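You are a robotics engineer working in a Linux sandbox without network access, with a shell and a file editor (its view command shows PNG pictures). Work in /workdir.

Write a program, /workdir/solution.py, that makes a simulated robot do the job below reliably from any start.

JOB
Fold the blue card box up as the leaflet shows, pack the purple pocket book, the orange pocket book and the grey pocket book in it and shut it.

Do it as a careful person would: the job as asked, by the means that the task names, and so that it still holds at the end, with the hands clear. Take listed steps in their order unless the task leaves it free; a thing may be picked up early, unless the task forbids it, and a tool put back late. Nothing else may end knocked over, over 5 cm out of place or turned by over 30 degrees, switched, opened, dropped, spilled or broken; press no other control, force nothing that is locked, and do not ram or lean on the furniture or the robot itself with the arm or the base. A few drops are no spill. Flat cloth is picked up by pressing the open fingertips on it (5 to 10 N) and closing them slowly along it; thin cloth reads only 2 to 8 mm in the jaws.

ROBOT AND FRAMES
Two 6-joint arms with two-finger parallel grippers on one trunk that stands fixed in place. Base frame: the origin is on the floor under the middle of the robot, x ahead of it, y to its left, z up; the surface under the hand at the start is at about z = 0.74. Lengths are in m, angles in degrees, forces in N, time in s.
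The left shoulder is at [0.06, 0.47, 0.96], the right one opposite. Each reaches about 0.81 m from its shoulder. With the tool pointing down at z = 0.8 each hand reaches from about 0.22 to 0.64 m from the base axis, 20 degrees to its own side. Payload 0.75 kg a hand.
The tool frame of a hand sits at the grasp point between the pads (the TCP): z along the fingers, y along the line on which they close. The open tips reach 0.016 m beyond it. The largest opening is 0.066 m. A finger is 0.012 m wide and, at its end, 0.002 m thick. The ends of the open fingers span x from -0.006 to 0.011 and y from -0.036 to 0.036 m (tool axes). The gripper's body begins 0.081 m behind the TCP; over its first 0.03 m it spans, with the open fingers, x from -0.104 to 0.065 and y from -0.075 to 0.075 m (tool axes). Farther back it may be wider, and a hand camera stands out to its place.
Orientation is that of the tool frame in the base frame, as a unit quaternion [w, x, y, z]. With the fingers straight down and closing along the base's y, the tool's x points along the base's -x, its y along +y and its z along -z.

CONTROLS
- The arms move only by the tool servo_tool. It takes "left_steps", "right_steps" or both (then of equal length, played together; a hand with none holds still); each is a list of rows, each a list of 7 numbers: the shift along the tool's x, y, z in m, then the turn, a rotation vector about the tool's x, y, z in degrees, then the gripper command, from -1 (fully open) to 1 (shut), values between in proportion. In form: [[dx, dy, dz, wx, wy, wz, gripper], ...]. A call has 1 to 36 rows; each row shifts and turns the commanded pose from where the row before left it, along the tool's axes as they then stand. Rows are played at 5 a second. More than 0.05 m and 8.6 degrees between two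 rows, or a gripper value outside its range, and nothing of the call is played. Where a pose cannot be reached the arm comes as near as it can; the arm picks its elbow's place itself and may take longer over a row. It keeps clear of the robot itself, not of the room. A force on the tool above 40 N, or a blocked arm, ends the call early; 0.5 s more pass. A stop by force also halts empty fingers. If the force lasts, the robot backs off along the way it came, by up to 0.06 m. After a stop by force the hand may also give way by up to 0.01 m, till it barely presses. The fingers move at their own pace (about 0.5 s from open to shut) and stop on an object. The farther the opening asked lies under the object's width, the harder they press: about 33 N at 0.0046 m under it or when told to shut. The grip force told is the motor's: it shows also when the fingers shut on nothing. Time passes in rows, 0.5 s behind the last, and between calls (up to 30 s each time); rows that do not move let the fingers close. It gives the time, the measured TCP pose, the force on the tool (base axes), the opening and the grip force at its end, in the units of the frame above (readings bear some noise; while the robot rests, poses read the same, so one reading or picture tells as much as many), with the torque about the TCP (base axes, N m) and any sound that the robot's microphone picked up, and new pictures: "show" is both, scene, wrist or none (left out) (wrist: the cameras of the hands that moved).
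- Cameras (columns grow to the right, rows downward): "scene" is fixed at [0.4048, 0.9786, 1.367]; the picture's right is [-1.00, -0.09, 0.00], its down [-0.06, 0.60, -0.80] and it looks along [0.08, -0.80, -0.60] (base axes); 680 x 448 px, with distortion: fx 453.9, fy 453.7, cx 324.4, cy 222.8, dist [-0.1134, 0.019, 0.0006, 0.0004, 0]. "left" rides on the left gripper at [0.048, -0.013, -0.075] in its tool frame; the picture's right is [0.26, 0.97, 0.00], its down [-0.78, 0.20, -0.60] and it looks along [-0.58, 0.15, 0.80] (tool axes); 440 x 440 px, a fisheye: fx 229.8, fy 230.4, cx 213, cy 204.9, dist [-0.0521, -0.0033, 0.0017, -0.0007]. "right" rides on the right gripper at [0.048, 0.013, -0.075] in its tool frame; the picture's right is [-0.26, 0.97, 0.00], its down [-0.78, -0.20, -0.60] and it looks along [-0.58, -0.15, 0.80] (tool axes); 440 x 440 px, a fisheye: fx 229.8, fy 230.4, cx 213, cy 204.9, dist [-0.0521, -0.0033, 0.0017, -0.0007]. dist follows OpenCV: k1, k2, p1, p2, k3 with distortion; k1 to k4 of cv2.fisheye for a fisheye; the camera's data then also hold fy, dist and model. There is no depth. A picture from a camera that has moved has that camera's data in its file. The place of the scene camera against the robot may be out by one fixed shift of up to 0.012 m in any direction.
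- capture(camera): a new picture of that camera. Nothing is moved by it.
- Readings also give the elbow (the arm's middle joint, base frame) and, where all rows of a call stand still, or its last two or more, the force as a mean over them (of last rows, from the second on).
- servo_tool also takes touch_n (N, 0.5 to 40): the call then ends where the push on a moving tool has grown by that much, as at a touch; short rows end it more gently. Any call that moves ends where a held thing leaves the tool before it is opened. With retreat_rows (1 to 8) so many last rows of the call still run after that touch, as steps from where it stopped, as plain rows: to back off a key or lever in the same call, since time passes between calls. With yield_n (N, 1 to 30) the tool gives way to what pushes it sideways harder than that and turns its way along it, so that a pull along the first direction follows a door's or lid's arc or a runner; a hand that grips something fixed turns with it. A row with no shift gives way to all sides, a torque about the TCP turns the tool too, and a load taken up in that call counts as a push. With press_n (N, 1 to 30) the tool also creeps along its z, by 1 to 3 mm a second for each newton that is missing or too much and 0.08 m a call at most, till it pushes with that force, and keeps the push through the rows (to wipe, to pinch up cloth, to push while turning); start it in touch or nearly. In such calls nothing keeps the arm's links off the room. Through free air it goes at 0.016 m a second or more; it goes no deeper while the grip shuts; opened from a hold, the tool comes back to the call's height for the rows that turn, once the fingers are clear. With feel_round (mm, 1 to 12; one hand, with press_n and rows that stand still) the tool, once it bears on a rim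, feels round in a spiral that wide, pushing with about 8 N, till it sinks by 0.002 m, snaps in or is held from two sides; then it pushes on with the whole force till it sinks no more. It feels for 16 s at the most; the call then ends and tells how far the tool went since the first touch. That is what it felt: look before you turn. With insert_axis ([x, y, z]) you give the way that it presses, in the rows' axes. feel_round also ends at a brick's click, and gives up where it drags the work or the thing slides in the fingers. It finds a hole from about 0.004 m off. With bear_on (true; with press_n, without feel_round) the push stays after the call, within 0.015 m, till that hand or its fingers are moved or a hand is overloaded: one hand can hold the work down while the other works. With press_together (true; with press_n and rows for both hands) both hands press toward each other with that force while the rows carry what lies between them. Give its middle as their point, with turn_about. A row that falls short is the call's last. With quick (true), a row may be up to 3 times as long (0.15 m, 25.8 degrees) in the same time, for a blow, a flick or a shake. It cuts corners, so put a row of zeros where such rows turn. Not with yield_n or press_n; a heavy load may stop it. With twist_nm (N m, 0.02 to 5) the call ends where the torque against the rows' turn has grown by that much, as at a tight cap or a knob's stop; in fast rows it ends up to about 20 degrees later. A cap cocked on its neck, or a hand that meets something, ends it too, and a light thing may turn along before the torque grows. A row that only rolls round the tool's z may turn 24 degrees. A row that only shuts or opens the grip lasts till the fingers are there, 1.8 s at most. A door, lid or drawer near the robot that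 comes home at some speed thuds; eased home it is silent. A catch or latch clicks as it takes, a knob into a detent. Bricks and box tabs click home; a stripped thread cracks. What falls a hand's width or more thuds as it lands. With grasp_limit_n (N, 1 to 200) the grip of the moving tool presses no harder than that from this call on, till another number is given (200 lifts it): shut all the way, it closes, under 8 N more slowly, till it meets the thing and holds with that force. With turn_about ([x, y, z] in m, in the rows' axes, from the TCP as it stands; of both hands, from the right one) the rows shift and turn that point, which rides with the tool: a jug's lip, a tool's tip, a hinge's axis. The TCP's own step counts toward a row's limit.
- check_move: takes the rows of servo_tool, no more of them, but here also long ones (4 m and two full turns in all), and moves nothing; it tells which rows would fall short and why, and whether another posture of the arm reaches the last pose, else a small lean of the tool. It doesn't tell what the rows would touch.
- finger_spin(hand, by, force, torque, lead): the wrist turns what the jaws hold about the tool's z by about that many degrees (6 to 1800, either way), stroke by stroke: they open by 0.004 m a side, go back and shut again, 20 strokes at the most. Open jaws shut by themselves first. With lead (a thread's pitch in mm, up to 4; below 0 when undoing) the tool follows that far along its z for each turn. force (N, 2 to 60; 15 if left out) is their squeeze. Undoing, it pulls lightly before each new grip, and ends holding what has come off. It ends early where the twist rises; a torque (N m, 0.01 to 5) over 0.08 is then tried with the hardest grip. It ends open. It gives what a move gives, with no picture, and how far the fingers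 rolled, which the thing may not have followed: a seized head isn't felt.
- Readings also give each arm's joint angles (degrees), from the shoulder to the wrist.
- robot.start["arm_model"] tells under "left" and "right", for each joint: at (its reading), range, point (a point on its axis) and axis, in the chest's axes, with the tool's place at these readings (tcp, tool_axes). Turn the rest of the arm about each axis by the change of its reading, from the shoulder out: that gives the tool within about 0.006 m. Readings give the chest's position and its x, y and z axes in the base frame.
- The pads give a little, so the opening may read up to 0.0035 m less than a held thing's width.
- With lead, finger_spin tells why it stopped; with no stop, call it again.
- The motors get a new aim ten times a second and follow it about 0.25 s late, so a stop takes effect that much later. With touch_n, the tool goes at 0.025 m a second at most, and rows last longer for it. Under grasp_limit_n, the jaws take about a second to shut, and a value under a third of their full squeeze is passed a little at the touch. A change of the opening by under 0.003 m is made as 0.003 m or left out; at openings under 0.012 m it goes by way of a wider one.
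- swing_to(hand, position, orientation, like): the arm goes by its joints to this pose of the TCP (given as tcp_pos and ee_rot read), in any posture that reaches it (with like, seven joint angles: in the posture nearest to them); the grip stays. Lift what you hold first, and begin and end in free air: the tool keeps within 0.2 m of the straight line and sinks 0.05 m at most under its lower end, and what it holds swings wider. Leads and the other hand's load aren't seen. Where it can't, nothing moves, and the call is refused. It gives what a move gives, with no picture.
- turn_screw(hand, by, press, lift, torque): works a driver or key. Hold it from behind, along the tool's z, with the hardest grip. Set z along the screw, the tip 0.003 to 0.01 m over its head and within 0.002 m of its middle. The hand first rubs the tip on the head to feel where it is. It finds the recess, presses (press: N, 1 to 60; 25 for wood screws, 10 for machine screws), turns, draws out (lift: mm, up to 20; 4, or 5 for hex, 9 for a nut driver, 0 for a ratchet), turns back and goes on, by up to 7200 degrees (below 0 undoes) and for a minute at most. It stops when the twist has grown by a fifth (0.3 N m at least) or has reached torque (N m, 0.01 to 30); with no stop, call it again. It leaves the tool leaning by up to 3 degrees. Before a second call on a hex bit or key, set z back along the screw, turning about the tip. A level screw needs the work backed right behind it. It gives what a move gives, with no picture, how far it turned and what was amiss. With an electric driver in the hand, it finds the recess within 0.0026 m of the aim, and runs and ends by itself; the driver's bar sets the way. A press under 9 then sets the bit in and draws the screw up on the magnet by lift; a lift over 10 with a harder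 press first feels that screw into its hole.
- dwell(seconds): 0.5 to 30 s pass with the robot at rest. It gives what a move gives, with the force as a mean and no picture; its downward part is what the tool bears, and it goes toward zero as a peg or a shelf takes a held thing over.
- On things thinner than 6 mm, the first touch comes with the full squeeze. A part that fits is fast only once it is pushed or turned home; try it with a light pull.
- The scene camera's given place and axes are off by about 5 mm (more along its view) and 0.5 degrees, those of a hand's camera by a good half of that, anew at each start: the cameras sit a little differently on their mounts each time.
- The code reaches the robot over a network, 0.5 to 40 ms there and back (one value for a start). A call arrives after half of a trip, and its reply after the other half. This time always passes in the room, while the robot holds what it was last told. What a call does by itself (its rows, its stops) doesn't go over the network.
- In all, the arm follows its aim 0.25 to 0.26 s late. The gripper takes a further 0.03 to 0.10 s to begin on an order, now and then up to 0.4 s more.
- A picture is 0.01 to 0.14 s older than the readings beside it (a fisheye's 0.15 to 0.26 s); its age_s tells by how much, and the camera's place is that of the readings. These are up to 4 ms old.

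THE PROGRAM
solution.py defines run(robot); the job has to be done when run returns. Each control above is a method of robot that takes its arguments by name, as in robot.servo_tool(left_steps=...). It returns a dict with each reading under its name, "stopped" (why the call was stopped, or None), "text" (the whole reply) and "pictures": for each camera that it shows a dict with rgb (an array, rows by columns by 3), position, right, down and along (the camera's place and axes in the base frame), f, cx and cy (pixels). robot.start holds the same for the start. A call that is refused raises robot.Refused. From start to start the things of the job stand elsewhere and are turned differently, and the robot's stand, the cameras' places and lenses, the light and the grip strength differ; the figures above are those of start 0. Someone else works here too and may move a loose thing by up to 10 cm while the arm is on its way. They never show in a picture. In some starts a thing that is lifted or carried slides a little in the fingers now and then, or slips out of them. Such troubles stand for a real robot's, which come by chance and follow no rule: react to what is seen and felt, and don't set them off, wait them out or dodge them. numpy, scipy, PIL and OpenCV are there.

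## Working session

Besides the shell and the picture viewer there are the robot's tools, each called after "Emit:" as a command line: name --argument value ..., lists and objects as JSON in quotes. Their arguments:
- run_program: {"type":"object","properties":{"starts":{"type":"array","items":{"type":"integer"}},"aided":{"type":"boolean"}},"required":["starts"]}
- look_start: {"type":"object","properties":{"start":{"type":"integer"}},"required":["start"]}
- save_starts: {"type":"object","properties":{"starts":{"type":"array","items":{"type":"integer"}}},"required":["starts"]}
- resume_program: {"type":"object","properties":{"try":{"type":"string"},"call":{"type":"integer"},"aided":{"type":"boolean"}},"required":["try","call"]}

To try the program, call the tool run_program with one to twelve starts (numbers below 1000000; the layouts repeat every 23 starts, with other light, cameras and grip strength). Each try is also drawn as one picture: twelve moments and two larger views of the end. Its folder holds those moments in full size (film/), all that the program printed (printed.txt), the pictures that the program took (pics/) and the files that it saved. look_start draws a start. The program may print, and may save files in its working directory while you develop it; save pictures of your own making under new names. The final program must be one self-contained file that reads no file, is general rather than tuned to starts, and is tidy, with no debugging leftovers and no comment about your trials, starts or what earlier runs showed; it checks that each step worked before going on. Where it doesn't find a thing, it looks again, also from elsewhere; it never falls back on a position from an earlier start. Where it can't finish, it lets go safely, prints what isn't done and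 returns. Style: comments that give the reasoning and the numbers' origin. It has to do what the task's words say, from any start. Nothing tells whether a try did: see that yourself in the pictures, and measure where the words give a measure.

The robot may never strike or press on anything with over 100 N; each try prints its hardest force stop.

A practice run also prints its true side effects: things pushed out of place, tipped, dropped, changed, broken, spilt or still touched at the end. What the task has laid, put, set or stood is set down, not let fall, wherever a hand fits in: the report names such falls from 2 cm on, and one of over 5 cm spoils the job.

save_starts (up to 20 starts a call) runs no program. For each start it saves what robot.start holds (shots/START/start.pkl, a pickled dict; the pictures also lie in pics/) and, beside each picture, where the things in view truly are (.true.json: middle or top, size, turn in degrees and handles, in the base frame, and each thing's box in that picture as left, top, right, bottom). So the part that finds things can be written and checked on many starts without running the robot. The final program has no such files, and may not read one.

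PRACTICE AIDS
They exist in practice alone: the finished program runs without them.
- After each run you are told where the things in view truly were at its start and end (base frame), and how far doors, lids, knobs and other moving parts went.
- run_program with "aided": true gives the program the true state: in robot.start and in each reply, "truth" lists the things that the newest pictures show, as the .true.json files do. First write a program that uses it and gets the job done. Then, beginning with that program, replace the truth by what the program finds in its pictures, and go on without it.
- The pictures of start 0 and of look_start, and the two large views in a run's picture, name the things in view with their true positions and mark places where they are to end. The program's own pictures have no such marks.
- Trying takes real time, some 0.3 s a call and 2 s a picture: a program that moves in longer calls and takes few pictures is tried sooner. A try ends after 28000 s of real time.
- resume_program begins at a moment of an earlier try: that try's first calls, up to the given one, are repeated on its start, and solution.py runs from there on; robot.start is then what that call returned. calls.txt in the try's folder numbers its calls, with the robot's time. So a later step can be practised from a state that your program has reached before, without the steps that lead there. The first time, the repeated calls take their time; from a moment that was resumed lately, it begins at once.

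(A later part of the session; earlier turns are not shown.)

```bash
cd /workdir && cat src/65_move.py; cat dev/e20.py; cat dev/f2.py
```

```text
# ------------------------------------------------------------------ moving the books and the box

PIVOT = 75 * Y    # about this point the half-folded box turns in the least room


class Mover(Bench):
    """Carrying the books, and sliding the box to where the arms can work on it."""

    @staticmethod
    def plan_carry(arm, book, goal, upright):
        """The least tilted hold across a book that serves at both ends: (hold, goal), or None.

        A book may be laid either way round. Only an `upright` hand fits between the box's walls."""
        tilts, sides = (range(-20, 21, 5), (-4, 0, 4)) if upright else (range(-45, 46, 5), range(-12, 13, 3))
        for tilt, side in sorted(((t, s) for t in tilts for s in sides), key=lambda lean: abs(lean[0]) + 4 * abs(lean[1])):
            holds = [tool_at((0, 0, max(6, 1.5 + 33 * sin(abs(side)))), rot_y(side) @ rot_x(tilt) @ axes(-Z, way * X)) for way in (1, -1)]
            plans = [(hold, goal @ pose(rot_z(turn))) for hold in holds for turn in (0, 180) if apply(hold, BODY)[:, 2].min() > 20]
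            room = [min(arm.ease([T @ hold, up(65 if upright else 35) @ T @ hold]) for T in (book, end)) for hold, end in plans]
            if max(room, default=0) > 3:
                return plans[np.argmax(room)]
        return None

    def bare_spots(self, book, places, near):
        """Where a book could lie on the table with the box at any of `places`, the nearest to `near` first."""
        things = [apply(other, BOOK_CORNERS) for other in self.books.values() if other is not book]
        room = self.table.room(self.table.free, things + [apply(place, np.vstack(self.box.corners())) for place in places])
        spots = [on_table(x, y, yaw) for x in range(260, 540, 20) for y in range(-300, 241, 20) for yaw in range(0, 180, 30)]
        # The outline takes in the open fingers.
        outline = np.array([(x, y, 0) for x in (-36, 0, 36) for y in (-41, -14, 14, 41)])
        return (spot for spot in sorted(spots, key=lambda T: np.linalg.norm(T[:2, 3] - near)) if room(apply(spot, outline)) > 18)

    def plan_leg(self, book, goal, boxed):
        """The arm, hold and end of a book's next move: to its goal, or else to where the other arm takes over."""
        arms = (self.left, self.right)
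        for arm in arms:
            plan = self.plan_carry(arm, book, goal, boxed)
            if plan:
                return (arm, *plan)
        first, second = ([arm for arm in arms if self.plan_carry(arm, T, T, upright)] for T, upright in ((book, False), (goal, boxed)))
        for spot in self.bare_spots(book, [self.box.place], (380, 40)) if first else ():
            if any(self.plan_carry(arm, pose(p=12 * arm.sign * Y) @ spot, goal, boxed) for arm in second):
                for arm in first:
                    plan = self.plan_carry(arm, book, spot, False)
                    if plan:
                        return (arm, *plan)
        raise Failed("a book lies out of reach")

    def carry(self, arm, book, hold, goal):
        """Carry a book and set it down. Returns where it should now be looked for."""
        arm.go(up(20) @ book @ hold, self.headroom(), WIDE)
        arm.move(up(20) @ book @ hold, WIDE, speed=20, within=1.5)
        arm.follow([(book @ hold, None)], speed=6)
        arm.follow([(book @ hold, 0)], rest=5, grasp_limit_n=20)
        # It is carried no higher than it must be: over the blocks on the table, and over the walls on the way.
        rim = apply(self.box.place, self.box.rim())
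        way = np.linspace(book[:2, 3], goal[:2, 3], 30)
        near = np.linalg.norm(rim[:, None, :2] - way, axis=-1).min(1) < 62
        height = rim[near, 2].max(initial=TABLE + 24) - TABLE + 20
        start, end = arm.raised(book @ hold, height), arm.raised(goal @ hold, height)
        say("carry", arm.name, "gap", round(arm.gap(), 1), "h", round(height), "tilt", np.round(np.degrees(np.arcsin(hold[:2, 2]))))
        last = book
        for move in (lambda: arm.follow([(start, None)], speed=15), lambda: arm.travel(end, straight=True),
                     lambda: arm.move(up(8) @ goal @ hold, speed=15, within=1.5)):
            # The pads give, so a held book reads about a millimetre less than its width.
            if not 49 < arm.gap() < 57:
                arm.rise(self.headroom(), max(30, min(WIDE, arm.gap() + 6)))
                return last
            move()
            last = blend(last, on_table(*apply(arm.here(), TIP)[:2], 0), 0.5)
        arm.follow([(up(-1) @ goal @ hold, None)], speed=4)
        arm.follow([(goal @ hold, 59)], rest=2)
        arm.rise(self.headroom())
        return goal

    def bring(self, colour, goal, boxed):
        """Get a book from wherever it lies to a place in the box or on the table."""
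        arm = self.right if self.whereabouts(colour)[1, 3] < -60 else self.left
        for _ in range(10):
            book = self.inspect(arm, colour, self.whereabouts(colour))
            if book is None:
                self.find_books([colour])
                arm = self.right if self.whereabouts(colour)[1, 3] < 0 else self.left
                continue
            self.note(colour, book)
            book = self.whereabouts(colour)
            miss = np.abs(apply(inverse(goal) @ book, BOOK_CORNERS)).max(0) - BOOK / 2
            if (miss[:2] < ((6, 8) if boxed else 15)).all():
                return
            seen_by, (arm, hold, end) = arm, self.plan_leg(book, goal, boxed)
            # An arm takes a book only where its own camera has just seen it.
            if arm is not seen_by:
                continue
            end = self.attempt(self.carry, arm, book, hold, end)
            self.note(colour, on_table(*apply(arm.here(), TIP)[:2], 0) if end is None else end)
        raise Failed("the %s book does not get to its place" % colour)

    def reach(self, left, options=(1, -1), right=lambda option: [], pressed=()):
        """Make sure that the arms can do a move, if need be by sliding the box on the table.

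        `left(option)` and `right(option)` list the hands' poses in the box frame; the usual options
        are the two ways round of the jaws. `pressed` lists points that the table has to bear.
        Returns the best option."""
        moves = [(option, left(option), right(option)) for option in options]

        def room(place, move):
            # The right hand works at the box's right side, which has to face that arm, or the arms would cross.
            if move[2] and place[1, 0] > -0.6:
                return -100
            helper = self.right.ease(place @ T for T in move[2])
            return helper if helper < 0 else min(helper, self.left.ease(place @ T for T in move[1]))

        def merit(move):
            # Of the options that are easy enough, the one with the least swing of the joints wins.
            ease = room(self.box.place, move)
            if ease < 8:
                return ease
            return min(ease, 25) + 10 - np.abs(self.left.joints(self.box.place @ move[1][0]) - self.left.aim).max() / 36

        def best_route(books):
            # A few steps more are worth it for a place that leaves the arms more room.
            best, most, longest = None, 4, np.inf
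            for route in self.routes(books):
                if len(route) > longest or most > 12:
                    break
                ease = max(room(route[-1], move) for move in moves) if self.borne(route[-1], pressed) > 8 else 0
                if ease > most:
                    best, most, longest = route, ease, min(longest, len(route) + 3)
            return best

        for _ in range(10):
            move = max(moves, key=merit)
            if merit(move) > 2.5 and self.borne(self.box.place, pressed) > 0:
                hand = np.vstack([apply(self.box.place @ T, HAND_POINTS) for T in move[1]])
                if all((np.abs(apply(inverse(book), hand)) > BOOK / 2 + (4, 4, 22)).any(1).all() for book in self.books.values()):
                    return move[0]
                self.make_way([self.box.place], [hand[hand[:, 2] < TABLE + 31]])
                continue
            route = best_route(self.books.values())
            if route:
                self.attempt(self.slide, route)
            else:
                route = best_route([])
                if not route:
                    break
                self.make_way(route, [apply(place, np.vstack(self.box.corners())) for place in route])
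            self.see()
        raise Failed("the box cannot be brought within reach")

    def make_way(self, route, shapes):
        """Lay the book that reaches farthest into some shapes aside, clear of the box's route."""
        colour = max(self.books, key=lambda colour: max(inside(hull(shape), [p]) for shape in shapes
                                                        for p in apply(self.books[colour], BOOK_CORNERS)))
        spot = next(self.bare_spots(self.books[colour], route, (330, -90)), None)
        if spot is None:
            raise Failed("there is no room on the table")
        self.bring(colour, spot, False)

    def borne(self, place, points):
        """How far some points of the box lie inside the part of the table that surely bears them."""
        return inside(self.table.firm, apply(place, points)) if len(points) else np.inf

    def margins(self, books):
        """A function that tells how far the box at a place is clear of other things, of the robot's
        stand and of tipping off the table."""
        rim, table = self.box.rim(), self.table
        rooms = table.room(table.free | table.air), table.room(np.ones_like(table.free), [apply(book, BOOK_CORNERS) for book in books])

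        def margins_at(place):
            points = apply(place, rim)
            return vec(*(room(points) - 12 for room in rooms), points[:, 0].min() - STAND_FRONT + 10, self.borne(place, [30 * Y]) - 55)
        return margins_at

    def routes(self, books):
        """All ways along which the box can be slid and turned in small steps, the shortest first."""
        start, margins = self.box.place, self.margins(books)
        queue, seen = deque([((0, 0, 0), [start], margins(start))]), {(0, 0, 0)}
        while queue:
            (x, y, turn), route, before = queue.popleft()
            yield route
            for cell in [(x + a, y + b, (turn + c) % 48) for step in (1, -1) for a, b, c in step * np.eye(3, dtype=int)]:
                if cell not in seen:
                    seen.add(cell)
                    place = pose(p=15 * vec(*cell[:2], 0)) @ start @ about(PIVOT, rot_z(7.5 * cell[2]))
                    after = margins(place)
                    # Where the box already lies too close to something, it must not get closer.
                    if (after >= np.minimum(before, 0) - 0.01).all():
                        queue.append((cell, route + [place], after))

    def slide(self, route, sides=SIDES):
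        """Slide the box as far along a route as one sweep takes it: by a wall that stands, or else by pressing on its base."""
        arm, start, margins = self.use(self.left), self.box.place, self.margins(self.books.values())
        # A loose side stays where it is left, so it is held leaning a little inwards.
        walls = [pose(rot_z(90), WALL_MIDDLE * Y)] * self.locked + [
            self.box.crease(side) @ pose(rot_y(0 if self.locked else -5)) for side in sides if self.box.angles[side] > 70]
        holds = [wall @ tool_at(22 * Z, rot_x(tilt) @ axes(-Z, way * X)) for tilt in (0, -25, 25) for wall in walls for way in (1, -1)]
        gripped = bool(holds)
        holds = holds or [tool_at((0, y, CARD - 0.2), rot_z(spin) @ DOWN) for y in (45, 80) for spin in (0, 180)]
        sweeps = ([blend(start @ pose(p=PIVOT), goal @ pose(p=PIVOT), u) @ pose(p=-PIVOT) for u in np.linspace(0, 1, 13)]
                  for goal in route[:0:-1] if apart(start, goal)[1] < 130)
        least = np.minimum(margins(start), 0) - 4
        plans = ((sweep, hold) for sweep in sweeps if all((margins(place) > least).all() for place in sweep) for hold in holds
                 if arm.ease(place @ hold for place in (up(70) @ start, *sweep, up(70) @ sweep[-1])) > 0)
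        sweep, hold = next(plans, (None, None))
        if sweep is None:
            raise Failed("the box is out of reach")
        say("slide", sweep[-1][:2, 3], round(yaw_of(sweep[-1])))
        stops, end = [(place @ hold, None) for place in sweep], sweep[-1] @ hold
        if gripped:
            self.approach(up(38) @ hold, 30)
            self.play([(hold, None)], speed=10)
            self.play([(hold, 0)], rest=2, grasp_limit_n=200)
            arm.follow(stops, speed=10, turn_speed=3)
            arm.follow([(end, 24)], rest=1)
        else:
            self.approach(up(4) @ hold, WIDE)
            self.play([(hold, None)], speed=2)
            # The pads grip the card twice as well as the table does, which resists with about 4 N.
            drag = 4 * unit((end - start @ hold)[:3, 3] + 1e-6)
            arm.follow(stops, push=drag - 10 * Z, speed=8, turn_speed=3)
        arm.follow([(end, None), (up(70) @ end, None)])
        self.box.place = sweep[-1]
def trial(self,name,rim,S,P,lat,drift,stand,top=14):
    arm, crease = self.use(self.left), self.box.crease(name)
    length=depth(name)+(depth(rim) if rim!=name else 0)
    bend=lambda t:t+np.degrees(np.arcsin(stand*sin(t)/length))
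    span=lambda t:stand*cos(t)+length*cos(bend(t)-t)-2.5*sin(t)
    def tool(way, tilt, opening, lift=0):
        return crease @ tool_at((-stand - 1.8 - 0.07 * max(tilt, 0), 0, 1.3 + lift), rot_y(-tilt) @ axes(-Z, way * X), TIP - Y * way * (opening / 2 + 1.8))
    way=self.reach(lambda w:[tool(w,0,WIDE,80),tool(w,25,WIDE)]); low=-2.3
    self.approach(tool(way, low, WIDE, 4), WIDE)
    self.play([(tool(way, low, WIDE), None)], speed=1.5)
    self.play([(tool(way, low, WIDE), None)], -11 * Z)
    self.play([(tool(way, low, span(0)), 45)], -11 * Z, rest=6, grasp_limit_n=5)
    def st():
        T=inverse(self.box.place@crease)@arm.pose(); o=arm.gap(); t=tru(self.link)
        a=t[name]['now']; b=t[rim]['now'] if rim!=name else 0
        h=depth(name)*sin(a)+(length-depth(name))*sin(a+b)
        return '%.1f/%.0f/%.0f/%.1f'%(o,self.link.reply['left_grasp_force'],(self.box.place@crease)[:3,0]@self.link.reply['left_contact_force'],apply(T,TIP+Y*way*o/2)[2]-apply(T,TIP-Y*way*o/2)[2]-h)
    out=[st()]; c0=tru(self.link)['box']['centre']
    o=arm.gap()-span(0)
    self.play([(tool(way, 0, span(0)+o), None)], -P * Z, turn_speed=1.2); out.append(st())
    for t in np.arange(0,top+1,3.5):
        self.play([(pose(p=-drift*t*crease[:3,0])@tool(way,t,span(t)+o),None)],-P*Z-lat*crease[:3,0],turn_speed=1.5,grasp_limit_n=S); out.append(st())
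    say(name[:6],S,P,lat,drift,*out,np.round(np.linalg.norm(np.array(tru(self.link)['box']['centre'])-c0)*1000))
    self.play([(tool(way, top, WIDE), WIDE)], -12 * Z)
    self.play([(tool(way, 0, WIDE), WIDE)], -12 * Z,rest=8)
    self.play([(tool(way, 0, WIDE, lift), None) for lift in (6, 70)], speed=20)
    self.see({},apply(crease,X*20))
def main(robot):
    J=revive(robot,Packer); BENCH.append(J)
    for a in ((9,23,7,0.25),(11,23,7,0.25),(9,23,9,0.5),(7,23,9,0.5)):
        for n in SIDES: J.attempt(trial,J,n,n,*a,13)
def steps(J):
    yield 'found',J.find_things
    yield 'side1',lambda:J.fold('left side',163,89)
    yield 'sides',lambda:J.fold('right side',163,89)
    yield 'ears',lambda:[J.fold_ear(n+' ear') for n in ('right front','right back','left back','left front')]
    yield 'inner',lambda:J.fold('wall top',143,81,'inner wall',36)
    yield 'front',J.raise_front
    yield 'locked',J.lock_front
    yield 'wings',lambda:[J.fold(n+' lid wing',156,88) for n in ('left','right')]
    yield 'flap',lambda:J.fold('lid flap',100,52)
    yield 'packed',J.pack
    yield 'shut',J.shut
def main(robot):
    J=revive(robot,Packer) if RESUME else Packer(robot); go=not RESUME; BENCH.append(J)
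    for name,f in steps(J):
        if go:
            f(); J.mark(name)
            if name==UNTIL: break
        go=go or name==FROM
```

```bash
cd /workdir && cat src/60_bench.py src/35_box.py
```

```text
# --------------------------------------------------------------------------------------- looking

class Bench:
    """Both arms and all that is known of the scene."""

    def __init__(self, robot):
        self.link = Link(robot)
        self.left, self.right = Arm(self.link, "left"), Arm(self.link, "right")
        self.box = self.table = None
        self.books = {}       # books on the table, in the base frame
        self.aboard = {}      # books on the box, in the box frame
        self.locked = False   # whether the front wall's tabs are home

    def use(self, arm):
        """Clear the other arm out of this one's way."""
        # Where both hands are at the box, the left one is on top and has to leave first.
        if arm is self.right or apart(self.left.here(), self.right.here())[0] < 300:
            self.left.park()
        if arm is self.left:
            self.right.park()
        return arm

    def survey(self, arm, place):
        """Look at the flat blank from several postures, and calibrate the arm on its known outline."""
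        middle = apply(place, (0, 25, 0))
        heading = rot_z(atan2(*(middle - arm.shoulder)[1::-1]))
        views, tips = [], []
        # The tool's lean sideways and towards the shoulder, its spin and its distance.
        for side, lean, spin, distance in ((0, 0, 0, 200), (0, -30, 0, 190), (35, 0, -60, 160), (0, 15, -85, 130),
                                           (-35, 0, 0, 160), (-20, -15, 85, 150), (0, 15, 60, 130), (0, 0, 0, 100)):
            # A blank that is out of reach is looked at from farther back and more aslant.
            for far in np.linspace(0, 1, 21):
                R = heading @ rot((side * (1 - 0.7 * far), lean - (55 + lean) * far, 0)) @ rot_z(spin) @ DOWN
                T = tool_at(middle, R, vec(-10 + 50 * far, 0, distance + 280 * far))
                if arm.ease([T]) > 4:
                    arm.travel(T, 50)
                    camera = arm.look()
                    _, rough = match_blank(camera, place[:2, 3], vec(110, 110), yaw_of(place) + np.arange(-12, 13, 2))
                    seen, information, agreeing = fit_blank(camera, rough)
                    if agreeing > 120:
                        views.append((camera, seen, information))
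                        tips += find_tips(camera, arm.mount)
                    break
        if len(views) < 4:
            return None, []
        place, misfit = calibrate(arm, views, tips, place)
        say(arm.name, len(views), len(tips), round(misfit, 1), arm.offsets, arm.mount[:3, 3])
        # Views that disagree mean that the blank was moved in between.
        return place if misfit < 4 else None, [camera for camera, _, _ in views]

    def find_blank(self):
        """Find the blank and calibrate both arms on it. Returns the pictures, or None if it moved meanwhile."""
        self.use(self.left).park()
        scene = Camera(self.link.call("capture", camera="scene")["pictures"]["scene"])
        _, place = match_blank(scene, vec(430, 50), vec(250, 550), np.arange(0, 360, 4))
        arms, places, cameras = (self.left, self.right), [], []
        for arm in arms:
            place, views = self.survey(self.use(arm), place)
            if place is None:
                return None
            places.append(place)
            cameras += [(arm, camera) for camera in views]
        # No view shows how an arm is turned about its shoulder; but both arms have seen the same blank.
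        levers = [np.radians(np.cross(Z, T[:3, 3] - arm.shoulder))[:2] for arm, T in zip(arms, places)]
        turns = np.linalg.solve(np.column_stack([levers[0], -levers[1]]), (places[1] - places[0])[:2, 3])
        say("turns", turns, yaw_of(places[0]) + turns[0] - yaw_of(places[1]) - turns[1])
        if np.abs(turns).max() > 3:
            return None
        for arm, turn in zip(arms, turns):
            arm.offsets[0] += arm.sign * turn
        self.box = Box(about(self.left.shoulder, rot_z(turns[0])) @ places[0])
        return [camera.placed(arm.forward(camera.joints + arm.offsets) @ arm.mount) for arm, camera in cameras]

    def find_things(self):
        """Find the blank and the books, and map the table."""
        cameras = self.find_blank() or self.find_blank() or self.find_blank()
        if not cameras:
            raise Failed("the flat blank is not to be seen")
        cameras += self.find_books(PACKING_ORDER)
        self.table = Table(cameras, self.box.place, self.books.values())

    def find_books(self, colours):
        """Look over the whole table in reach, then closely at the likeliest places of each book."""
        cameras, guesses = [], {colour: [] for colour in colours}
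        for x, y in ((350, -130), (580, -130), (580, -380), (350, -380), (350, 20), (550, 100), (580, 370), (350, 300)):
            arm = self.use(self.right if y < 0 else self.left)
            T = arm.view_pose(vec(x, y, TABLE), 300, Y)
            if T is not None:
                arm.go(T, max(200, self.headroom()), WIDE)
                cameras.append(arm.look())
                for colour in colours:
                    guesses[colour].append(find_book(cameras[-1], colour, on_table(x, y, 0), (170, 280)))
        for colour in colours:
            # Views that see it at the same place back each other up.
            votes = [sum(score ** 3 for other, score in guesses[colour] if apart(book, other)[0] < 20) + own / 10
                     for book, own in guesses[colour]]
            ranked = [guesses[colour][n] for n in np.argsort(votes)[::-1]]
            say(colour, [(round(float(s), 2), *B[:2, 3].astype(int).tolist()) for B, s in ranked[:4]])
            for book, score in ranked[:4]:
                if score < 0.7:
                    book = self.inspect(self.right if book[1, 3] < 0 else self.left, colour, book)
                if book is not None:
                    self.note(colour, book)
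                    break
            else:
                raise Failed("the %s book is nowhere to be seen" % colour)
        return cameras

    def inspect(self, arm, colour, book):
        """Look down on a place; the book's pose if it lies thereabouts."""
        for distance, reach, least in ((170, 25, 0.45), (270, 130, 0.55)):
            T = arm.view_pose(book[:3, 3], max(distance, self.headroom() + 45), book[:3, 0])
            if T is not None:
                self.use(arm).go(T, self.headroom(), WIDE)
                arm.follow([(T, WIDE)])
                found, score = find_book(arm.look(), colour, book, reach)
                self.check_book(colour, found, score)
                if score > least:
                    return found
        return None

    def note(self, colour, book):
        """Remember where a book lies: on the table, or on the box and so moving with it."""
        self.books.pop(colour, None)
        self.aboard.pop(colour, None)
        book = on_table(*book[:2, 3], yaw_of(book))
        local = inverse(self.box.place) @ book
        if abs(local[0, 3]) < 105 and -60 < local[1, 3] < 230:
            self.aboard[colour] = up(CARD) @ local
        else:
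            self.books[colour] = book

    def whereabouts(self, colour):
        return self.box.place @ self.aboard[colour] if colour in self.aboard else self.books[colour]

    def headroom(self):
        """A height over the table at which the fingertips clear the box."""
        return max(100, np.vstack(self.box.corners())[:, 2].max() + 30)

    def see(self, loose=None, focus=(0, 30, 0), guesses=({},)):
        """Look at the box and update its place and angles.

        `loose` gives angles to try for single creases, `guesses` lists whole states to start from."""
        arm, loose = self.use(self.left), loose or {}
        for attempt in range(3):
            across = arm.here()[:3, 1] if attempt == 0 else self.box.place[:3, 2 - attempt]
            T = arm.view_pose(apply(self.box.place, focus), self.headroom() + 110 + 40 * attempt, across)
            if T is None:
                continue
            arm.go(T, self.headroom(), WIDE)
            arm.follow([(T, WIDE)])
            camera = arm.look()
            # The wider search is for a box that was pushed aside.
            for reach, turn in ((30, 4), (150, 90)):
                box, agreement = max((match_box(camera, self.box.folded(guess), loose, reach, turn) for guess in guesses),
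                                     key=lambda match: match[1])
                if agreement <= 0.85:
                    self.check_box(box, agreement, 0)
                if agreement > 0.85:
                    box, agreeing = fit_box(camera, box, loose)
                    self.check_box(box, agreement, agreeing)
                    if agreeing > 50:
                        self.box = box
                        return camera
        raise Failed("the box does not look as it should")

    def approach(self, T, opening, arm=None):
        """Come down from above to a pose in the box frame."""
        arm, T = arm or self.left, self.box.place @ T
        arm.go(T, self.headroom(), opening)
        arm.move(T, opening, speed=20, within=1.0)

    def play(self, stops, push=(0, 0, 0), arm=None, **options):
        """Arm.follow for poses and a push in the box frame."""
        place = self.box.place
        (arm or self.left).follow([(place @ T, opening) for T, opening in stops], push=place[:3, :3] @ push, **options)

    def fingertips(self, side=0):
        """Where the left hand's fingertips are in the box frame: their middle, or the one on a side."""
        return apply(inverse(self.box.place) @ self.left.pose(), TIP + Y * side * self.left.gap() / 2)

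    def let_go(self, arm):
        """Open a little, so as not to spread the card round the fingers, draw them out and rise."""
        here = arm.here()
        if apply(here, TIP)[2] < TABLE + self.headroom() - 5:
            arm.follow([(here, np.clip(arm.gap() + 12, 20, WIDE) if arm.gap() > 0.8 else None)], rest=1)
            arm.follow([(arm.raised(here @ up(-40), 0), None)], speed=20)
            arm.rise(self.headroom())

    def put_down(self, arm):
        """If the jaws still hold a book, lower it until something bears it."""
        if arm.opening == 0 and arm.gap() > 45:
            here = arm.here()
            with suppress(Stopped):
                arm.follow([(up(TABLE + 5 - apply(here, TIP)[2]) @ here, None)], speed=4, touch_n=12)

    def attempt(self, step, *arguments):
        """Do a step; if the robot cuts it short, get clear and return None."""
        try:
            return step(*arguments)
        except Stopped as stop:
            say(stop)
            for arm in (self.left, self.right):
                self.put_down(arm)
                # A hand that is caught on the card may be stopped again on its way out.
                for _ in range(3):
                    with suppress(Stopped):
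                        self.let_go(arm)
                arm.take_stock()
            return None

    def wait(self, seconds):
        self.link.call("dwell", seconds=seconds)


# ------------------------------------------------------------------------------- the box's model

def mirrored(half):
    return half + [(-x, y) for x, y in half[::-1]]


# Each panel of the flat blank: the panel it hangs on, the way out from its crease, the crease's
# distance from the box's middle, and its outline. All were measured in hand camera pictures.
PANELS = {
    "base": (None, None, 0, mirrored([(106.5, -64), (106.5, 64)])),
    "front wall": ("base", -Y, 64, mirrored([(106.2, -112.1), (106.2, -64)])),
    "wall top": ("front wall", -Y, 112.1, mirrored([(104.2, -118.9), (106.2, -112.1)])),
    "inner wall": ("wall top", -Y, 118.9, mirrored([(101, -165.3), (104.2, -118.9)])),
    "back wall": ("base", Y, 64, mirrored([(106.2, 64), (106.2, 112.1)])),
    "lid": ("back wall", Y, 112.1, mirrored([(102.2, 112.1), (102.2, 230)])),
    "lid flap": ("lid", Y, 230, mirrored([(96.3, 230), (86.3, 269.1)])),
}
for hand, sign in (("left", -1), ("right", 1)):
    for part, parent, outward, crease, outline in (
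            ("side", "base", sign * X, 106.5, [(106.5, -60.8), (154.8, -60.8), (154.8, 60.8), (106.5, 60.8)]),
            ("front ear", hand + " side", -Y, 60.8,
             [(109.8, -120.7), (143.5, -120.7), (153, -100), (153, -60.8), (109.8, -60.8)]),
            ("back ear", hand + " side", Y, 60.8, [(110, 60.8), (152.8, 60.8), (152.8, 95.3), (143.2, 116), (110, 116)]),
            ("lid wing", "lid", sign * X, 102, [(102, 117.5), (115, 122.4), (126.7, 134.7), (137.2, 151.8),
                                                (142, 164.5), (142, 207.8), (102, 222.8)])):
        PANELS[hand + " " + part] = (parent, outward, crease, [(sign * x, y) for x, y in outline[::sign]])
SIDES = ("left side", "right side")
WALL_MIDDLE = -60.7    # y of the middle of the double front wall, once it is rolled


def depth(name):
    """From a panel's crease to its far edge."""
    _, outward, crease, outline = PANELS[name]
    return (np.array(outline) @ outward[:2]).max() - crease


class Box:
    """Where the box lies and how far each crease is folded. All methods work in the box frame."""

    def __init__(self, place, angles=None):
        self.place = place
        self.angles = {**dict.fromkeys(PANELS, 0.0), **(angles or {})}

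    def folded(self, angles):
        """A copy with some creases at other angles."""
        return Box(self.place, {**self.angles, **angles})

    def frame(self, name):
        """Takes a panel's points from the flat blank to where they now are."""
        parent, outward, crease, _ = PANELS[name]
        if parent is None:
            return np.eye(4)
        fold = rot(vec(outward[1], -outward[0], 0) * self.angles[name])
        return self.frame(parent) @ about(outward * crease + Z * CARD / 2, fold)

    def crease(self, name):
        """A frame on a crease: x out along the unfolded panel, z out of the card's inner face.

        On a wing it lies opposite the straight part of the wing's edge."""
        parent, outward, crease, _ = PANELS[name]
        R = np.column_stack([outward, np.cross(Z, outward), Z])
        return self.frame(parent) @ pose(R, outward * crease + Z * CARD / 2 + Y * 186 * name.endswith("wing"))

    def edge(self, name):
        """A point on a panel's far edge."""
        _, outward, crease, _ = PANELS[name]
        return apply(self.frame(name), outward * (crease + depth(name)) + Z * CARD / 2)

    def corners(self):
        """For each panel, the corners of both its faces."""
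        return [apply(self.frame(name), [(x, y, z) for z in (0, CARD) for x, y in panel[3]])
                for name, panel in PANELS.items()]

    def rim(self):
        """Points along all the panels' edges."""
        return np.vstack([apply(self.frame(name), RIMS[name][0, ::4]) for name in PANELS] + self.corners())
```

```bash
cd /workdir && cat src/75_pack.py; sed -n '/^class Table/,$p' src/50_survey.py; cat dev/hooks.py; diff v/src_ctx10/70_fold.py src/70_fold.py | head -50
```

```text
# -------------------------------------------------------------------------- packing and shutting

SPRUNG = {"back wall": 50, "lid": 50}    # where the lid springs back to, if nothing holds it


class Packer(Folder):
    """Putting the books in and shutting the lid."""

    def spread(self):
        """Open the jaws between the two outer books, which slides them apart for the third."""
        def tool(way, height):
            return tool_at((0, 8, height), axes(-Z, way * X))

        self.use(self.left)
        way = self.reach(lambda w: [tool(w, 80), tool(w, 8)])
        self.approach(tool(way, 26), 26)
        self.play([(tool(way, 9), None)], speed=6)
        self.play([(tool(way, 9), opening) for opening in range(30, 63, 4)], rest=2)
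        self.left.rise(self.headroom())

    def pack(self):
        """Lay the books side by side. The fingers widen upwards, so 56 mm is as far out as they go."""
        for colour, x in zip(PACKING_ORDER, (-56, 56, 0)):
            if x == 0:
                self.spread()
            self.bring(colour, self.box.place @ pose(p=(x, 8, CARD)), True)
        self.see()

    @staticmethod
    def at_lid(way, rear, lean, opening):
        """A stop of the left hand with its rear fingertip at `rear`, leaning forward by `lean`.

        It works close to the holding hand, or it would turn the box, and so it leans away from that hand."""
        return tool_at(rear + 68 * X, rot_x(lean) @ rot_y(-15) @ axes(-Z, way * Y), TIP + way * vec(5, opening / 2, 0)), opening

    def lifting(self, way, angle, back=0):
        """The pose that holds the flap by its faces while the back wall and lid stand at an angle."""
        lean = np.interp(angle, (35, 70), (0, 20))
        box = self.box.folded({"back wall": angle, "lid": 0, "lid flap": 90 + lean - angle})
        return self.at_lid(way, apply(box.frame("lid flap"), (0, 249, 0)) + back * Y, lean, CARD)[0]

    def pushing(self, way, angle, back=0, opening=WIDE):
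        """The stop at which the rear finger pushes the lid, 24 mm from its end, to an angle with the table."""
        wall = min(0.89 * angle, 88)
        end = self.box.folded({"back wall": wall, "lid": angle - wall}).edge("lid")
        steep = max(angle, 90)
        return self.at_lid(way, end + rot_x(steep) @ vec(0, -24, -CARD / 2) + back * Y, 0, opening)

    def tucking(self, way, wall, angle, flap, wider=0):
        """The stop at which the fingertips straddle the flap's crease."""
        box = self.box.folded({"back wall": wall, "lid": angle - wall, "lid flap": flap})
        rear, front = apply(box.frame("lid"), (0, 230 - 24, 0)), apply(box.frame("lid flap"), (0, 230 + 25, 0))
        return self.at_lid(way, rear, atan2(*(rear - front)[:0:-1]), min(WIDE, np.linalg.norm(rear - front) + wider))

    def lift_lid(self, way):
        """Lift the lid by its flap, until the back wall stays up far enough for a finger to get behind."""
        self.approach(up(26) @ self.lifting(way, 0, 12), 50)
        self.play([(self.lifting(way, 0, 12), None)], speed=8)
        self.play([(self.lifting(way, 0, 12 * u), 14 + 36 * u) for u in np.linspace(1, 0, 8)])
        self.play([(self.lifting(way, 0), 0)], rest=3, grasp_limit_n=200)
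        self.rep("grip")
        if not 1 < self.left.gap() < 4:
            raise Stopped("the jaws missed the flap")
        self.play([(self.lifting(way, angle), None) for angle in np.linspace(0, 70, 15)], speed=7)
        self.rep("lift")
        self.wait(4)
        self.play([(self.lifting(way, angle), None) for angle in np.linspace(70, 32, 6)], speed=12)
        self.box.angles["back wall"] = 30
        self.play([(self.lifting(way, 32), WIDE)], rest=2)
        self.play([self.pushing(way, 30, 14)], speed=15)
        self.rep("behind")

    def close_lid(self):
        """Push the lid up and over with one finger, tuck its flap in with the other, and press it home.

        Returns whether it went all the way down."""
        flat, flap = self.box.angles["back wall"] < 15, min(self.box.angles["lid flap"] - 13, 45)
        start = min(range(30, 121, 2), key=lambda angle: abs(64 + 166 * cos(angle) - self.box.edge("lid")[1]))

        def poses(way):
            first = self.lifting(way, 0, 12) if flat else self.pushing(way, start, 25)[0]
            return [up(60) @ first, first, self.lifting(way, 70), self.pushing(way, 90)[0],
                    self.tucking(way, 88, 138, flap)[0], self.tucking(way, 85, 164, 96)[0]]

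        # Only at the front corner is the holding finger out of the wing's way.
        way = self.hold(poses, -53, (-40, -20, 0, 20))
        if flat:
            self.lift_lid(way)
        else:
            self.approach(self.pushing(way, start, 25)[0], WIDE)
        self.box.angles.update(SPRUNG)
        self.play([self.pushing(way, angle) for angle in np.linspace(start, 138, 24)], -2 * Y, speed=7, grasp_limit_n=200)
        self.rep("push")
        # The front finger has to get onto the flap's face; on its edge the lid would jam between the jaws.
        self.play([self.tucking(way, 88, 138, flap, 20)], -2 * Y, turn_speed=3)
        self.play([(T, opening + 3) for T, opening in (self.tucking(way, 88, 138, flap, wider) for wider in (12, 8, 4, 0))], -2 * Y)
        self.rep("over")
        # Pushed at its flap, the lid draws back until the wings catch on the back ears.
        for wall, angle, bend, force in ((88, 147, flap + 8, -1), (87, 149, 68, 2), (84, 151, 82, 5)):
            self.play([self.tucking(way, wall, angle, bend)], force * Y - Z, speed=4, turn_speed=3)
            self.rep("tuck %d" % angle)
        # Bent this far, the flap's edge passes 8 mm inside the front wall, if the front finger's lag is made up.
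        lag = 0
        for wall, angle, bend in ((84, 152, 96), (84, 154, 105), (84, 156, 105), (84.5, 160, 104), (85, 164, 101)):
            T, opening = self.tucking(way, wall, angle, bend)
            self.play([(pose(p=lag * Y) @ T, opening)], 6 * Y - Z, speed=4, turn_speed=3)
            lag = np.clip(lag + 0.7 * (apply(T, TIP - Y * way * opening / 2) - self.fingertips(-way))[1], -3, 7)
            self.rep("tuck %d %.1f" % (angle, lag))
        self.play([self.pushing(way, 166, 0, 48)], -2 * Z, speed=4, turn_speed=3)
        here = self.right.here()
        self.right.follow([(up(2) @ here, None), (up(4) @ here @ up(-70), None)], speed=10)
        self.rep("free")
        self.play([self.pushing(way, angle, 0, 48) for angle in (173, 180.5)], -4 * Z, speed=3)
        self.rep("home")
        self.wait(5)
        home = self.fingertips()[2] < 56
        self.play([(up(10) @ self.pushing(way, 180, 0, 48)[0], None)], speed=3)
        self.left.rise(self.headroom())
        self.rep("up")
        return home

    def shut(self):
        """Close the lid until it stays down. It has no catch: the springy flap holds it against the front wall."""
        for _ in range(4):
            before = dict(self.box.angles)
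            home = self.attempt(self.close_lid)
            # A flap that missed either sticks on the wall's edge, or was pressed flat and springs back to 27 degrees.
            guesses = [{"back wall": 88, "lid": 92, "lid flap": 86}, {"back wall": 86, "lid": 76, "lid flap": 90},
                       {**SPRUNG, "lid flap": 27}, {"back wall": 30, "lid": 0}, before]
            # A lid that is ajar shows only from the side.
            self.see({"lid": np.arange(0, 97, 4)}, (-170, 0, 0), guesses)
            if home and self.box.angles["back wall"] + self.box.angles["lid"] > 172:
                return
        raise Failed("the lid does not stay shut")
class Table:
    """A map of where the table is bare."""
    STEP, LOW, HIGH = 3.0, vec(100, -700), vec(900, 900)

    def __init__(self, cameras, blank, books):
        bare = seen = 0
        cells = np.stack(np.meshgrid(*(np.arange(a, b, self.STEP) for a, b in zip(self.LOW, self.HIGH))), -1)
        for camera in cameras:
            tint = camera.tint(camera.plan_view(on_table(0, 0, 0), self.LOW, self.HIGH, self.STEP))
            masks, eye = colour_masks(tint), camera.pose[:3, 3]
            steep = np.linalg.norm(cells - eye[:2], axis=-1) < 1.3 * (eye[2] - TABLE)
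            # Wooden things differ from the table only in being lighter or darker than it.
            shade = np.clip(tint[..., 2] * 80 + 128, 0, 255).astype(np.uint8)
            odd = ~masks["wood"] | (cv2.absdiff(shade, cv2.medianBlur(shade, 21)) > 16)
            # Seams and knots in the wood are too thin to fill much of a 15 mm square.
            odd = cv2.blur(odd.astype(np.float32), (5, 5)) > 0.35
            valid = steep & (cv2.dilate(masks["none"].astype(np.uint8), np.ones((5, 5))) == 0)
            bare, seen = bare + (valid & ~odd), seen + valid
        _, things, sizes, _ = cv2.connectedComponentsWithStats((bare <= 0.5 * seen).astype(np.uint8))
        self.finish((things == 0) | (sizes[things, cv2.CC_STAT_AREA] < 30), blank, books)

    def finish(self, free, blank, books):
        self.free = free.astype(np.uint8)
        outline = apply(blank, np.c_[OUTLINE, np.zeros(len(OUTLINE))])
        lying = [outline] + [apply(book, BOOK_CORNERS) for book in books]
        for corners in lying:
            self.paint(self.free, corners, 1, 21)
        # Only where the blank and the books lay, and between them, is the table sure to bear a press.
        self.firm = hull(np.vstack(lying))
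        # The box may hang over the table's edges towards the robot and its left arm.
        self.air = np.zeros_like(self.free)
        self.paint(self.air, np.vstack([outline + (x, y, 0) for x in (0, -300) for y in (0, 300)]), 1, 21)
        self.paint(self.air, np.vstack([np.vstack(lying) + (x, y, 0) for x, y in ((0, 0), (-300, 0), (-300, -300))]), 1, 0)
        _, parts = cv2.connectedComponents(cv2.erode(self.free, np.ones((21, 21))))
        column, row = ((blank[:2, 3] - self.LOW) / self.STEP).astype(int)
        top = np.pad(parts == parts[row, column], 50).astype(np.uint8)
        self.air[cv2.morphologyEx(top, cv2.MORPH_CLOSE, np.ones((45, 45)))[50:-50, 50:-50] > 0] = 0

    def paint(self, image, points, value, margin):
        polygon = ((hull(points) - self.LOW) / self.STEP).astype(np.int32)
        cv2.fillConvexPoly(image, polygon, value)
        cv2.polylines(image, [polygon], True, value, int(2 * margin / self.STEP) + 1)

    def room(self, free, things=()):
        """A function that tells how far the nearest of some points is inside `free` and outside the things."""
        free = free.copy()
        for corners in things:
            self.paint(free, corners, 0, 0)
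        distance = np.clip(cv2.distanceTransform(free, cv2.DIST_L2, 5) - cv2.distanceTransform(1 - free, cv2.DIST_L2, 5), -99, 99) * self.STEP
        return lambda points: map_coordinates(distance, ((points[:, :2] - self.LOW) / self.STEP).T[::-1], order=0, mode="nearest").min()


def _check_box(self,box,agreement,n):
    T=tru(self.link)
    if 'box' not in T: say('see %.2f %d'%(agreement,n),{SHORT[k]:round(v) for k,v in box.angles.items() if v}); return
    t=true_box(self.link,Box(np.eye(4),box.angles)); d=inverse(t.place)@box.place
    say('see %.2f %d'%(agreement,n),'err',np.round(d[:2,3],1),'%.1f'%yaw_of(d),' '.join('%s%+.0f'%(SHORT[k].lower(),box.angles[k]-t.angles[k]) for k in SHORT if abs(box.angles[k]-t.angles[k])>1.5),angles(self.link))
def _check_book(self,c,B,score):
    T=true_book(self.link,c)
    say(c,'%.2f'%score,B[:2,3].round(),*(() if T is None else ('err',(B-T)[:2,3].round(),round((yaw_of(B)-yaw_of(T)+90)%180-90))))
def _rep(self,tag,C=np.eye(4),arm=None): rep(arm or self.left,self.box.place@C,tag)
def _mark(self,name):
    d={k:v for k,v in self.__dict__.items() if k not in ('link','left','right','box','table')}
    checkpoint(name,self.link,d=d,box=dict(self.box.__dict__),table=dict(self.table.__dict__))
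def _state(self):
    return pickle.loads(pickle.dumps(dict(d={k:v for k,v in self.__dict__.items() if k not in ('link','left','right','box','table')},box=self.box and dict(self.box.__dict__))))
Bench.state=_state
Bench.check_box=_check_box; Bench.check_book=_check_book; Bench.rep=_rep; Bench.mark=_mark
def revive(robot,cls):
    link,ex=restore(robot); J=cls.__new__(cls); J.__dict__.update(ex['d']); J.link=link; J.left=link.arms['left']; J.right=link.arms['right']
    J.box=Box(**ex['box']); J.table=Table.__new__(Table); J.table.__dict__.update(ex['table'])
    if J.books and not hasattr(J.table,'v2'): J.table.firm=hull(np.vstack([J.table.firm[:,0]]+[apply(B,BOOK_CORNERS)[:,:2] for B in J.books.values()]))
    return J
61,62c61,65
<         tilts = np.linspace(0, top, 31 if flat else 16 if angle < 42 else 8)
<         self.play([(tool(way, t, max(span(t, bend(t)), pinch)), None) for t in tilts], press, grasp_limit_n=9 if flat else 6)
---
>         stops = [(tool(way, t, max(span(t, bend(t)), pinch)), None) for t in np.linspace(0, top, 31 if flat else 16 if angle < 42 else 8)]
>         if flat:
>             # Flat card is lifted by friction on its edge alone. Later so hard a squeeze would drag the holding finger.
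>             self.play(stops[:1] * 2 + stops[:18], press, grasp_limit_n=13)
>         self.play(stops[18:] if flat else stops, press, grasp_limit_n=9 if flat else 6)
87c90
<             loose = {name: np.arange(0, 121, 3)}
---
>             loose = {name: np.arange(0, self.box.angles[name] + 13 if reached else 121, 3)}
152c155,156
<             self.see({"front wall": np.arange(0, 70, 3), "wall top": np.arange(0, 121, 3)}, (0, -20, 0))
---
>             # A steeper wall with its top less bent has much the same outline, so only likely angles are tried.
>             self.see({"front wall": np.arange(0, rest_angle(reached or 95) + 6, 3), "wall top": np.arange(0, 121, 3)}, (0, -20, 0))
196a201,202
>         if self.fingertips()[2] > 42.5:
>             raise Stopped("the finger rode up on the front wall")
203c209
<         for share, bends in enumerate(np.linspace(65, 158, 20).reshape(4, 5)):
---
>         for share, bends in enumerate(np.linspace(65, 152, 20).reshape(4, 5)):
206,207c212,214
<         for _ in range(3):
<             self.play([tool(way, (-65.5, 6), 0, 27)], press - 7 * Z, rest=1)
---
>         for _ in range(4):
>             # At this opening the inner fingertip passes the inner wall's edge and comes down on the base.
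>             self.play([tool(way, (-65.5, 4.5), -3, 31.5)], press - 7 * Z, rest=1)
220,222c227,230
<         The tabs scrape over the base, and only a pinch at the very edge, with a slight pull up, moves them."""
<         def tool(height, opening):
<             return tool_at((x, -65.5, height), axes(-Z, way * Y), TIP - Y * way * opening / 2)
---
>         The tabs scrape over the base with about all the force that the jaws have. Rocking the hand
>         makes the inner finger lift them a little."""
>         def tool(height, lean, opening):
>             return tool_at((x, -65.5, height), rot_x(lean) @ axes(-Z, way * Y), TIP - Y * way * opening / 2)
225,226c233,236
<         for height in range(6, 12):
<             self.play([(tool(height, max(9, self.left.gap() - 5)), 0)], rest=3, grasp_limit_n=200)
---
>         for n in range(6):
>             gap = self.left.gap()
>             T = tool(5.5, 2 * n - 3, gap - 5) if gap > 15 else tool(6 + n, 0, 9)
>             self.play([(T, 0)], rest=3, grasp_limit_n=200)
230c240
```

```bash
cd /workdir && cat src/30_cam.py; grep -n "def colour_masks" -A22 src/*.py; cat tm.py; ls runs | tail -12; cat mock.py | head -120
```

```text
# --------------------------------------------------------------------------------------- cameras

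class Camera:
    """A picture together with the camera that took it."""

    def __init__(self, picture):
        self.rgb = self.raw = np.asarray(picture["rgb"], np.float32)
        u, _, v = np.linalg.svd(np.column_stack([picture[k] for k in ("right", "down", "along")]))
        self.pose = pose(u @ v, np.array(picture["position"]) * 1000)
        self.focal = vec(picture["f"], picture.get("fy", picture["f"]))
        self.centre = vec(picture["cx"], picture["cy"])
        self.dist = np.r_[picture.get("dist", []), np.zeros(5)]
        self.fisheye = picture.get("model") == "fisheye"
        wood = self.rgb[(blueness(self.rgb) < -0.18) & (self.rgb.sum(-1) > 200)]
        self.wood = np.median(wood, 0) if len(wood) > 200 else vec(220, 155, 80)

    def placed(self, T):
        other = copy.copy(self)
        other.pose = T
        return other

    def project(self, points, T=None):
        T = self.pose if T is None else T
        x, y, z = np.moveaxis((np.asarray(points, float) - T[:3, 3]) @ T[:3, :3], -1, 0)
        k = self.dist
        if self.fisheye:
            r = np.hypot(x, y) + 1e-9
            t = np.minimum(np.arctan2(r, z), 1.5)
            t2 = t * t
            s = t * (1 + t2 * (k[0] + t2 * (k[1] + t2 * (k[2] + t2 * k[3])))) / r
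            u, v = x * s, y * s
        else:
            x, y = x / np.maximum(z, 1.0), y / np.maximum(z, 1.0)
            r2 = np.minimum(x * x + y * y, 2.0)
            s = 1 + r2 * (k[0] + r2 * (k[1] + r2 * k[4]))
            u = x * s + 2 * k[2] * x * y + k[3] * (r2 + 2 * x * x)
            v = y * s + k[2] * (r2 + 2 * y * y) + 2 * k[3] * x * y
        return np.stack([u, v], -1) * self.focal + self.centre

    def sample(self, image, pixels):
        return map_coordinates(image, [pixels[..., 1], pixels[..., 0]], order=1)

    def tint(self, rgb):
        """Redness, blueness and brightness relative to the table's colour.

        Redness is the lack of green against any mix of wood and white, so glare leaves it alone."""
        r, g, b = np.moveaxis(rgb, -1, 0)
        total = r + g + b + 20
        redness = 8 * (b + (r - b) * (self.wood[1] - self.wood[2]) / (self.wood[0] - self.wood[2]) - g) / total
        return np.stack([redness, 2 * (blueness(rgb) - blueness(self.wood)), np.log(total / (self.wood.sum() + 20))], -1)

    def plan_view(self, frame, low, high, step):
        """The picture laid on the xy plane of a frame; rows run along y, columns along x."""
        gx, gy = np.meshgrid(np.arange(low[0], high[0], step), np.arange(low[1], high[1], step))
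        pixels = self.project(apply(frame, np.stack([gx, gy, 0 * gx], -1))).astype(np.float32)
        return cv2.remap(self.rgb, pixels[..., 0], pixels[..., 1], cv2.INTER_LINEAR)


def blueness(rgb):
    """About +0.3 on the card, -0.35 on the wood and 0 on grey and black, in any light."""
    return (rgb[..., 2] - rgb[..., 0]) / (rgb.sum(-1) + 20)


src/45_books.py:11:def colour_masks(tint):
src/45_books.py-12-    """Which pixels show which thing. The fingers and the fisheye's rim are black and show none."""
src/45_books.py-13-    distance = [np.linalg.norm(tint[..., :2] - t, axis=-1) for t in TINTS.values()]
src/45_books.py-14-    nearest = np.where((tint[..., 2] > -1.2) | (tint[..., 1] > 0.95), np.argmin(distance, 0), len(TINTS))
src/45_books.py-15-    return {name: nearest == n for n, name in enumerate([*TINTS, "none"])}
src/45_books.py-16-
src/45_books.py-17-
src/45_books.py-18-def match_book(cover, hidden, step, yaws, rim, band, combine):
src/45_books.py-19-    """The book-sized rectangle at whose sides `cover` falls most from a rim inside to a band outside.
src/45_books.py-20-
src/45_books.py-21-    Returns its score, its middle in mm from the image's corner, and its yaw."""
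src/45_books.py-22-    half = int(70 / step)
src/45_books.py-23-    grid = np.moveaxis(np.mgrid[-half:half + 1, -half:half + 1][::-1], 0, -1) * step
src/45_books.py-24-    # What is hidden may or may not be cover, so it counts against the rectangle either way.
src/45_books.py-25-    within, beyond = (np.where(hidden, value, cover).astype(np.float32) for value in (0.3, 0.5))
src/45_books.py-26-    best = (-np.inf, None, None)
src/45_books.py-27-
src/45_books.py-28-    def mean_in_strip(image, out, along, low, high):
src/45_books.py-29-        shape = np.clip(0.5 + np.minimum(np.minimum(out - low, high - out), along) / step, 0, 1)
src/45_books.py-30-        return cv2.matchTemplate(image, (shape / shape.sum()).astype(np.float32), cv2.TM_CCORR)
src/45_books.py-31-
src/45_books.py-32-    for yaw in yaws:
src/45_books.py-33-        local = grid @ rot_z(yaw)[:2, :2]
exec(open('L.py').read()); import sys
ims=[]
for g in sys.argv[1:]:
    d=glob.glob('runs/'+g)[0]; t=Table.__new__(Table); t.__dict__.update(pickle.load(open(d+'/table.pkl','rb'))); i=int(d.split('start')[-1])
    im=np.zeros(t.free.shape+(3,),np.uint8); im[t.air>0]=(60,60,110); im[t.free>0]=(200,190,160)
    pl=lambda p,c:cv2.polylines(im,[((np.array(p)[:,:2]-t.LOW)/t.STEP).astype(np.int32)],True,c,1)
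    pl(t.firm[:,0],(0,150,0)); S=pickle.load(open(d+'/states.pkl','rb'))['found']['extra']
    pl(apply(S['box']['place'],np.c_[OUTLINE,0*OUTLINE[:,0]]),(0,0,255))
    for B in S['d']['books'].values(): pl(hull(apply(B,BOOK_CORNERS))[:,0],(255,0,0))
    ims.append(np.pad(im.transpose(1,0,2)[::-1,::-1],((2,2),(2,2),(0,0)),constant_values=255))
sheet(ims,2)
080_start11
080_start21
080_start8
081_start11
082_start0
082_start11
082_start12
082_start19
082_start21
082_start8
083_start11
084_start11
# kinematic dry run: no physics, no pictures
exec(open('L.py').read())
import sys
exec(open('dev/hooks.py').read()); RESUME=FROM=UNTIL=None; exec(open(sys.argv[1]).read())
Arm.lag=lambda self,q,h: np.zeros(6)
class Mock:
    def __init__(s,i):
        s.start=dict(start(i)); s.i=i; s.t=0; s.warn=[]; s.calls=0; s.pics=0
    def servo_tool(s,**kw):
        s.calls+=1; r=dict(stopped=None,text='heard: click, click')
        for n in ('left','right'):
            if n+'_steps' not in kw: continue
            arm=s.link.arms[n]; q=arm.reading(); T=arm.forward(q); rows=kw[n+'_steps']; assert 0<len(rows)<=36; s.t+=len(rows)/5+.5
            for row in rows:
                T=T@pose(rot(row[3:6]),np.array(row[:3])*1000); q=arm.joints(T,q); hand=apply(T,HAND_POINTS)
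                bad=[k for k,b in dict(limit=(q<JOINT_MIN).any() or (q>JOINT_MAX).any(),stand=np.maximum(hand[:,0]-172,hand[:,2]-838).min()<0,table=hand[40:,2].min()<745,sing=abs(q[4])<5,thing=s.hits(T,(1-row[6])*33)).items() if b]
                if bad:
                    w=n[0]+':'+bad[0]+'@'+'/'.join(f.name for f in traceback.extract_stack()[-9:-4] if f.name not in('<lambda>','attempt','main'))
                    if w not in s.warn: s.warn.append(w)
            o=(1-rows[-1][6])*33; st=[f.name for f in traceback.extract_stack()]
            if kw.get('grasp_limit_n')==9: o+=8
            if o<1: o=53 if 'carry' in st else 8.3 if 'roll' in st or 'slide' in st or 'seat_tabs' in st else 2
            r.update({n+'_joint angles':np.insert(q,2,0),n+'_tcp_pos':T[:3,3]/1000,n+'_opening':o/1000})
        return r
    def hits(s,T,o):
        p=apply(T,np.vstack([finger(-1,o),finger(1,o)])); p=p[p[:,2]<TABLE+27]
        if not len(p) or 'carry' in [f.name for f in traceback.extract_stack()]: return False
        return any((np.abs(apply(inverse(B),p)[:,:2])<BOOK[:2]/2+2).all(1).any() for B in s.J.books.values())
    def dwell(s,seconds): s.t+=seconds; return dict(text='',stopped=None)
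def look(self): self.link.robot.pics+=1; self.link.robot.t+=1; return self
Arm.look=look
def find_things(self):
    r=self.link.robot; r.link=self.link; r.J=self; T=truth0(r.i); P=lambda t:on_table(*np.array(t['centre'][:2])*1000,t['yaw'])
    place=P(T['box']); self.box=Box(place); r.books={c:P(T[c+' pocket book']) for c in PACKING_ORDER}
    self.use(self.left).park()
    for a in (self.left,self.right): self.survey(self.use(a),place)
    self.find_books(PACKING_ORDER)
    t=self.table=Table.__new__(Table); t.free=np.zeros((534,267),np.uint8); o=apply(place,np.c_[OUTLINE,0*OUTLINE[:,0]])
    t.paint(t.free,np.array([(x,y) for x in (min(215,o[:,0].min()),o[:,0].max()+40) for y in (-650,o[:,1].max())]),1,0)
    for k,v in T.items():
        if 'block' in k: t.paint(t.free,apply(P(v),BOOK_CORNERS*.6),0,5)
    t.finish(t.free,place,r.books.values())
Bench.find_things=find_things
find_cut_edge=lambda *a:88
match_blank=lambda c,*a:(1,None); fit_blank=lambda *a:(0,0,0)
match_box=lambda c,box,*a:(box,1); fit_box=lambda c,box,*a:(box,99)
def find_book(c,colour,frame,reach):
    B=c.link.robot.books[colour]; J=c.link.robot.J
    return (J.whereabouts(colour) if J.table else B),0.9
Bench.check_box=Bench.check_book=Bench.rep=lambda *a,**k:None
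Bench.mark=lambda s,n:say(n)
for i in (list(map(int,sys.argv[2:])) or range(23)):
    r=Mock(i); OUT.clear(); t0=time.time(); err=''
    try: main(r)
    except Failed as e: err='FAILED '+str(e)+' '+'/'.join(f.name for f in traceback.extract_tb(sys.exc_info()[2])[2:])
    out=' '.join(w[1][:2]+w[2][0] if w[1]=='carry' else '>'+','.join(str(round(float(x))) for x in re.findall(r'-?[\d.]+',' '.join(w[2:]))) if w[1]=='slide' else w[1][:3] for w in map(str.split,OUT) if w[1] not in PACKING_ORDER+('SOUND',))
    out=re.sub('fou |sid |inn |fro |rol |loc cal cal cal ','',out)
    print(i,'%ds c%d'%(r.t,time.time()-t0),out,*r.warn,err,flush=True)
```

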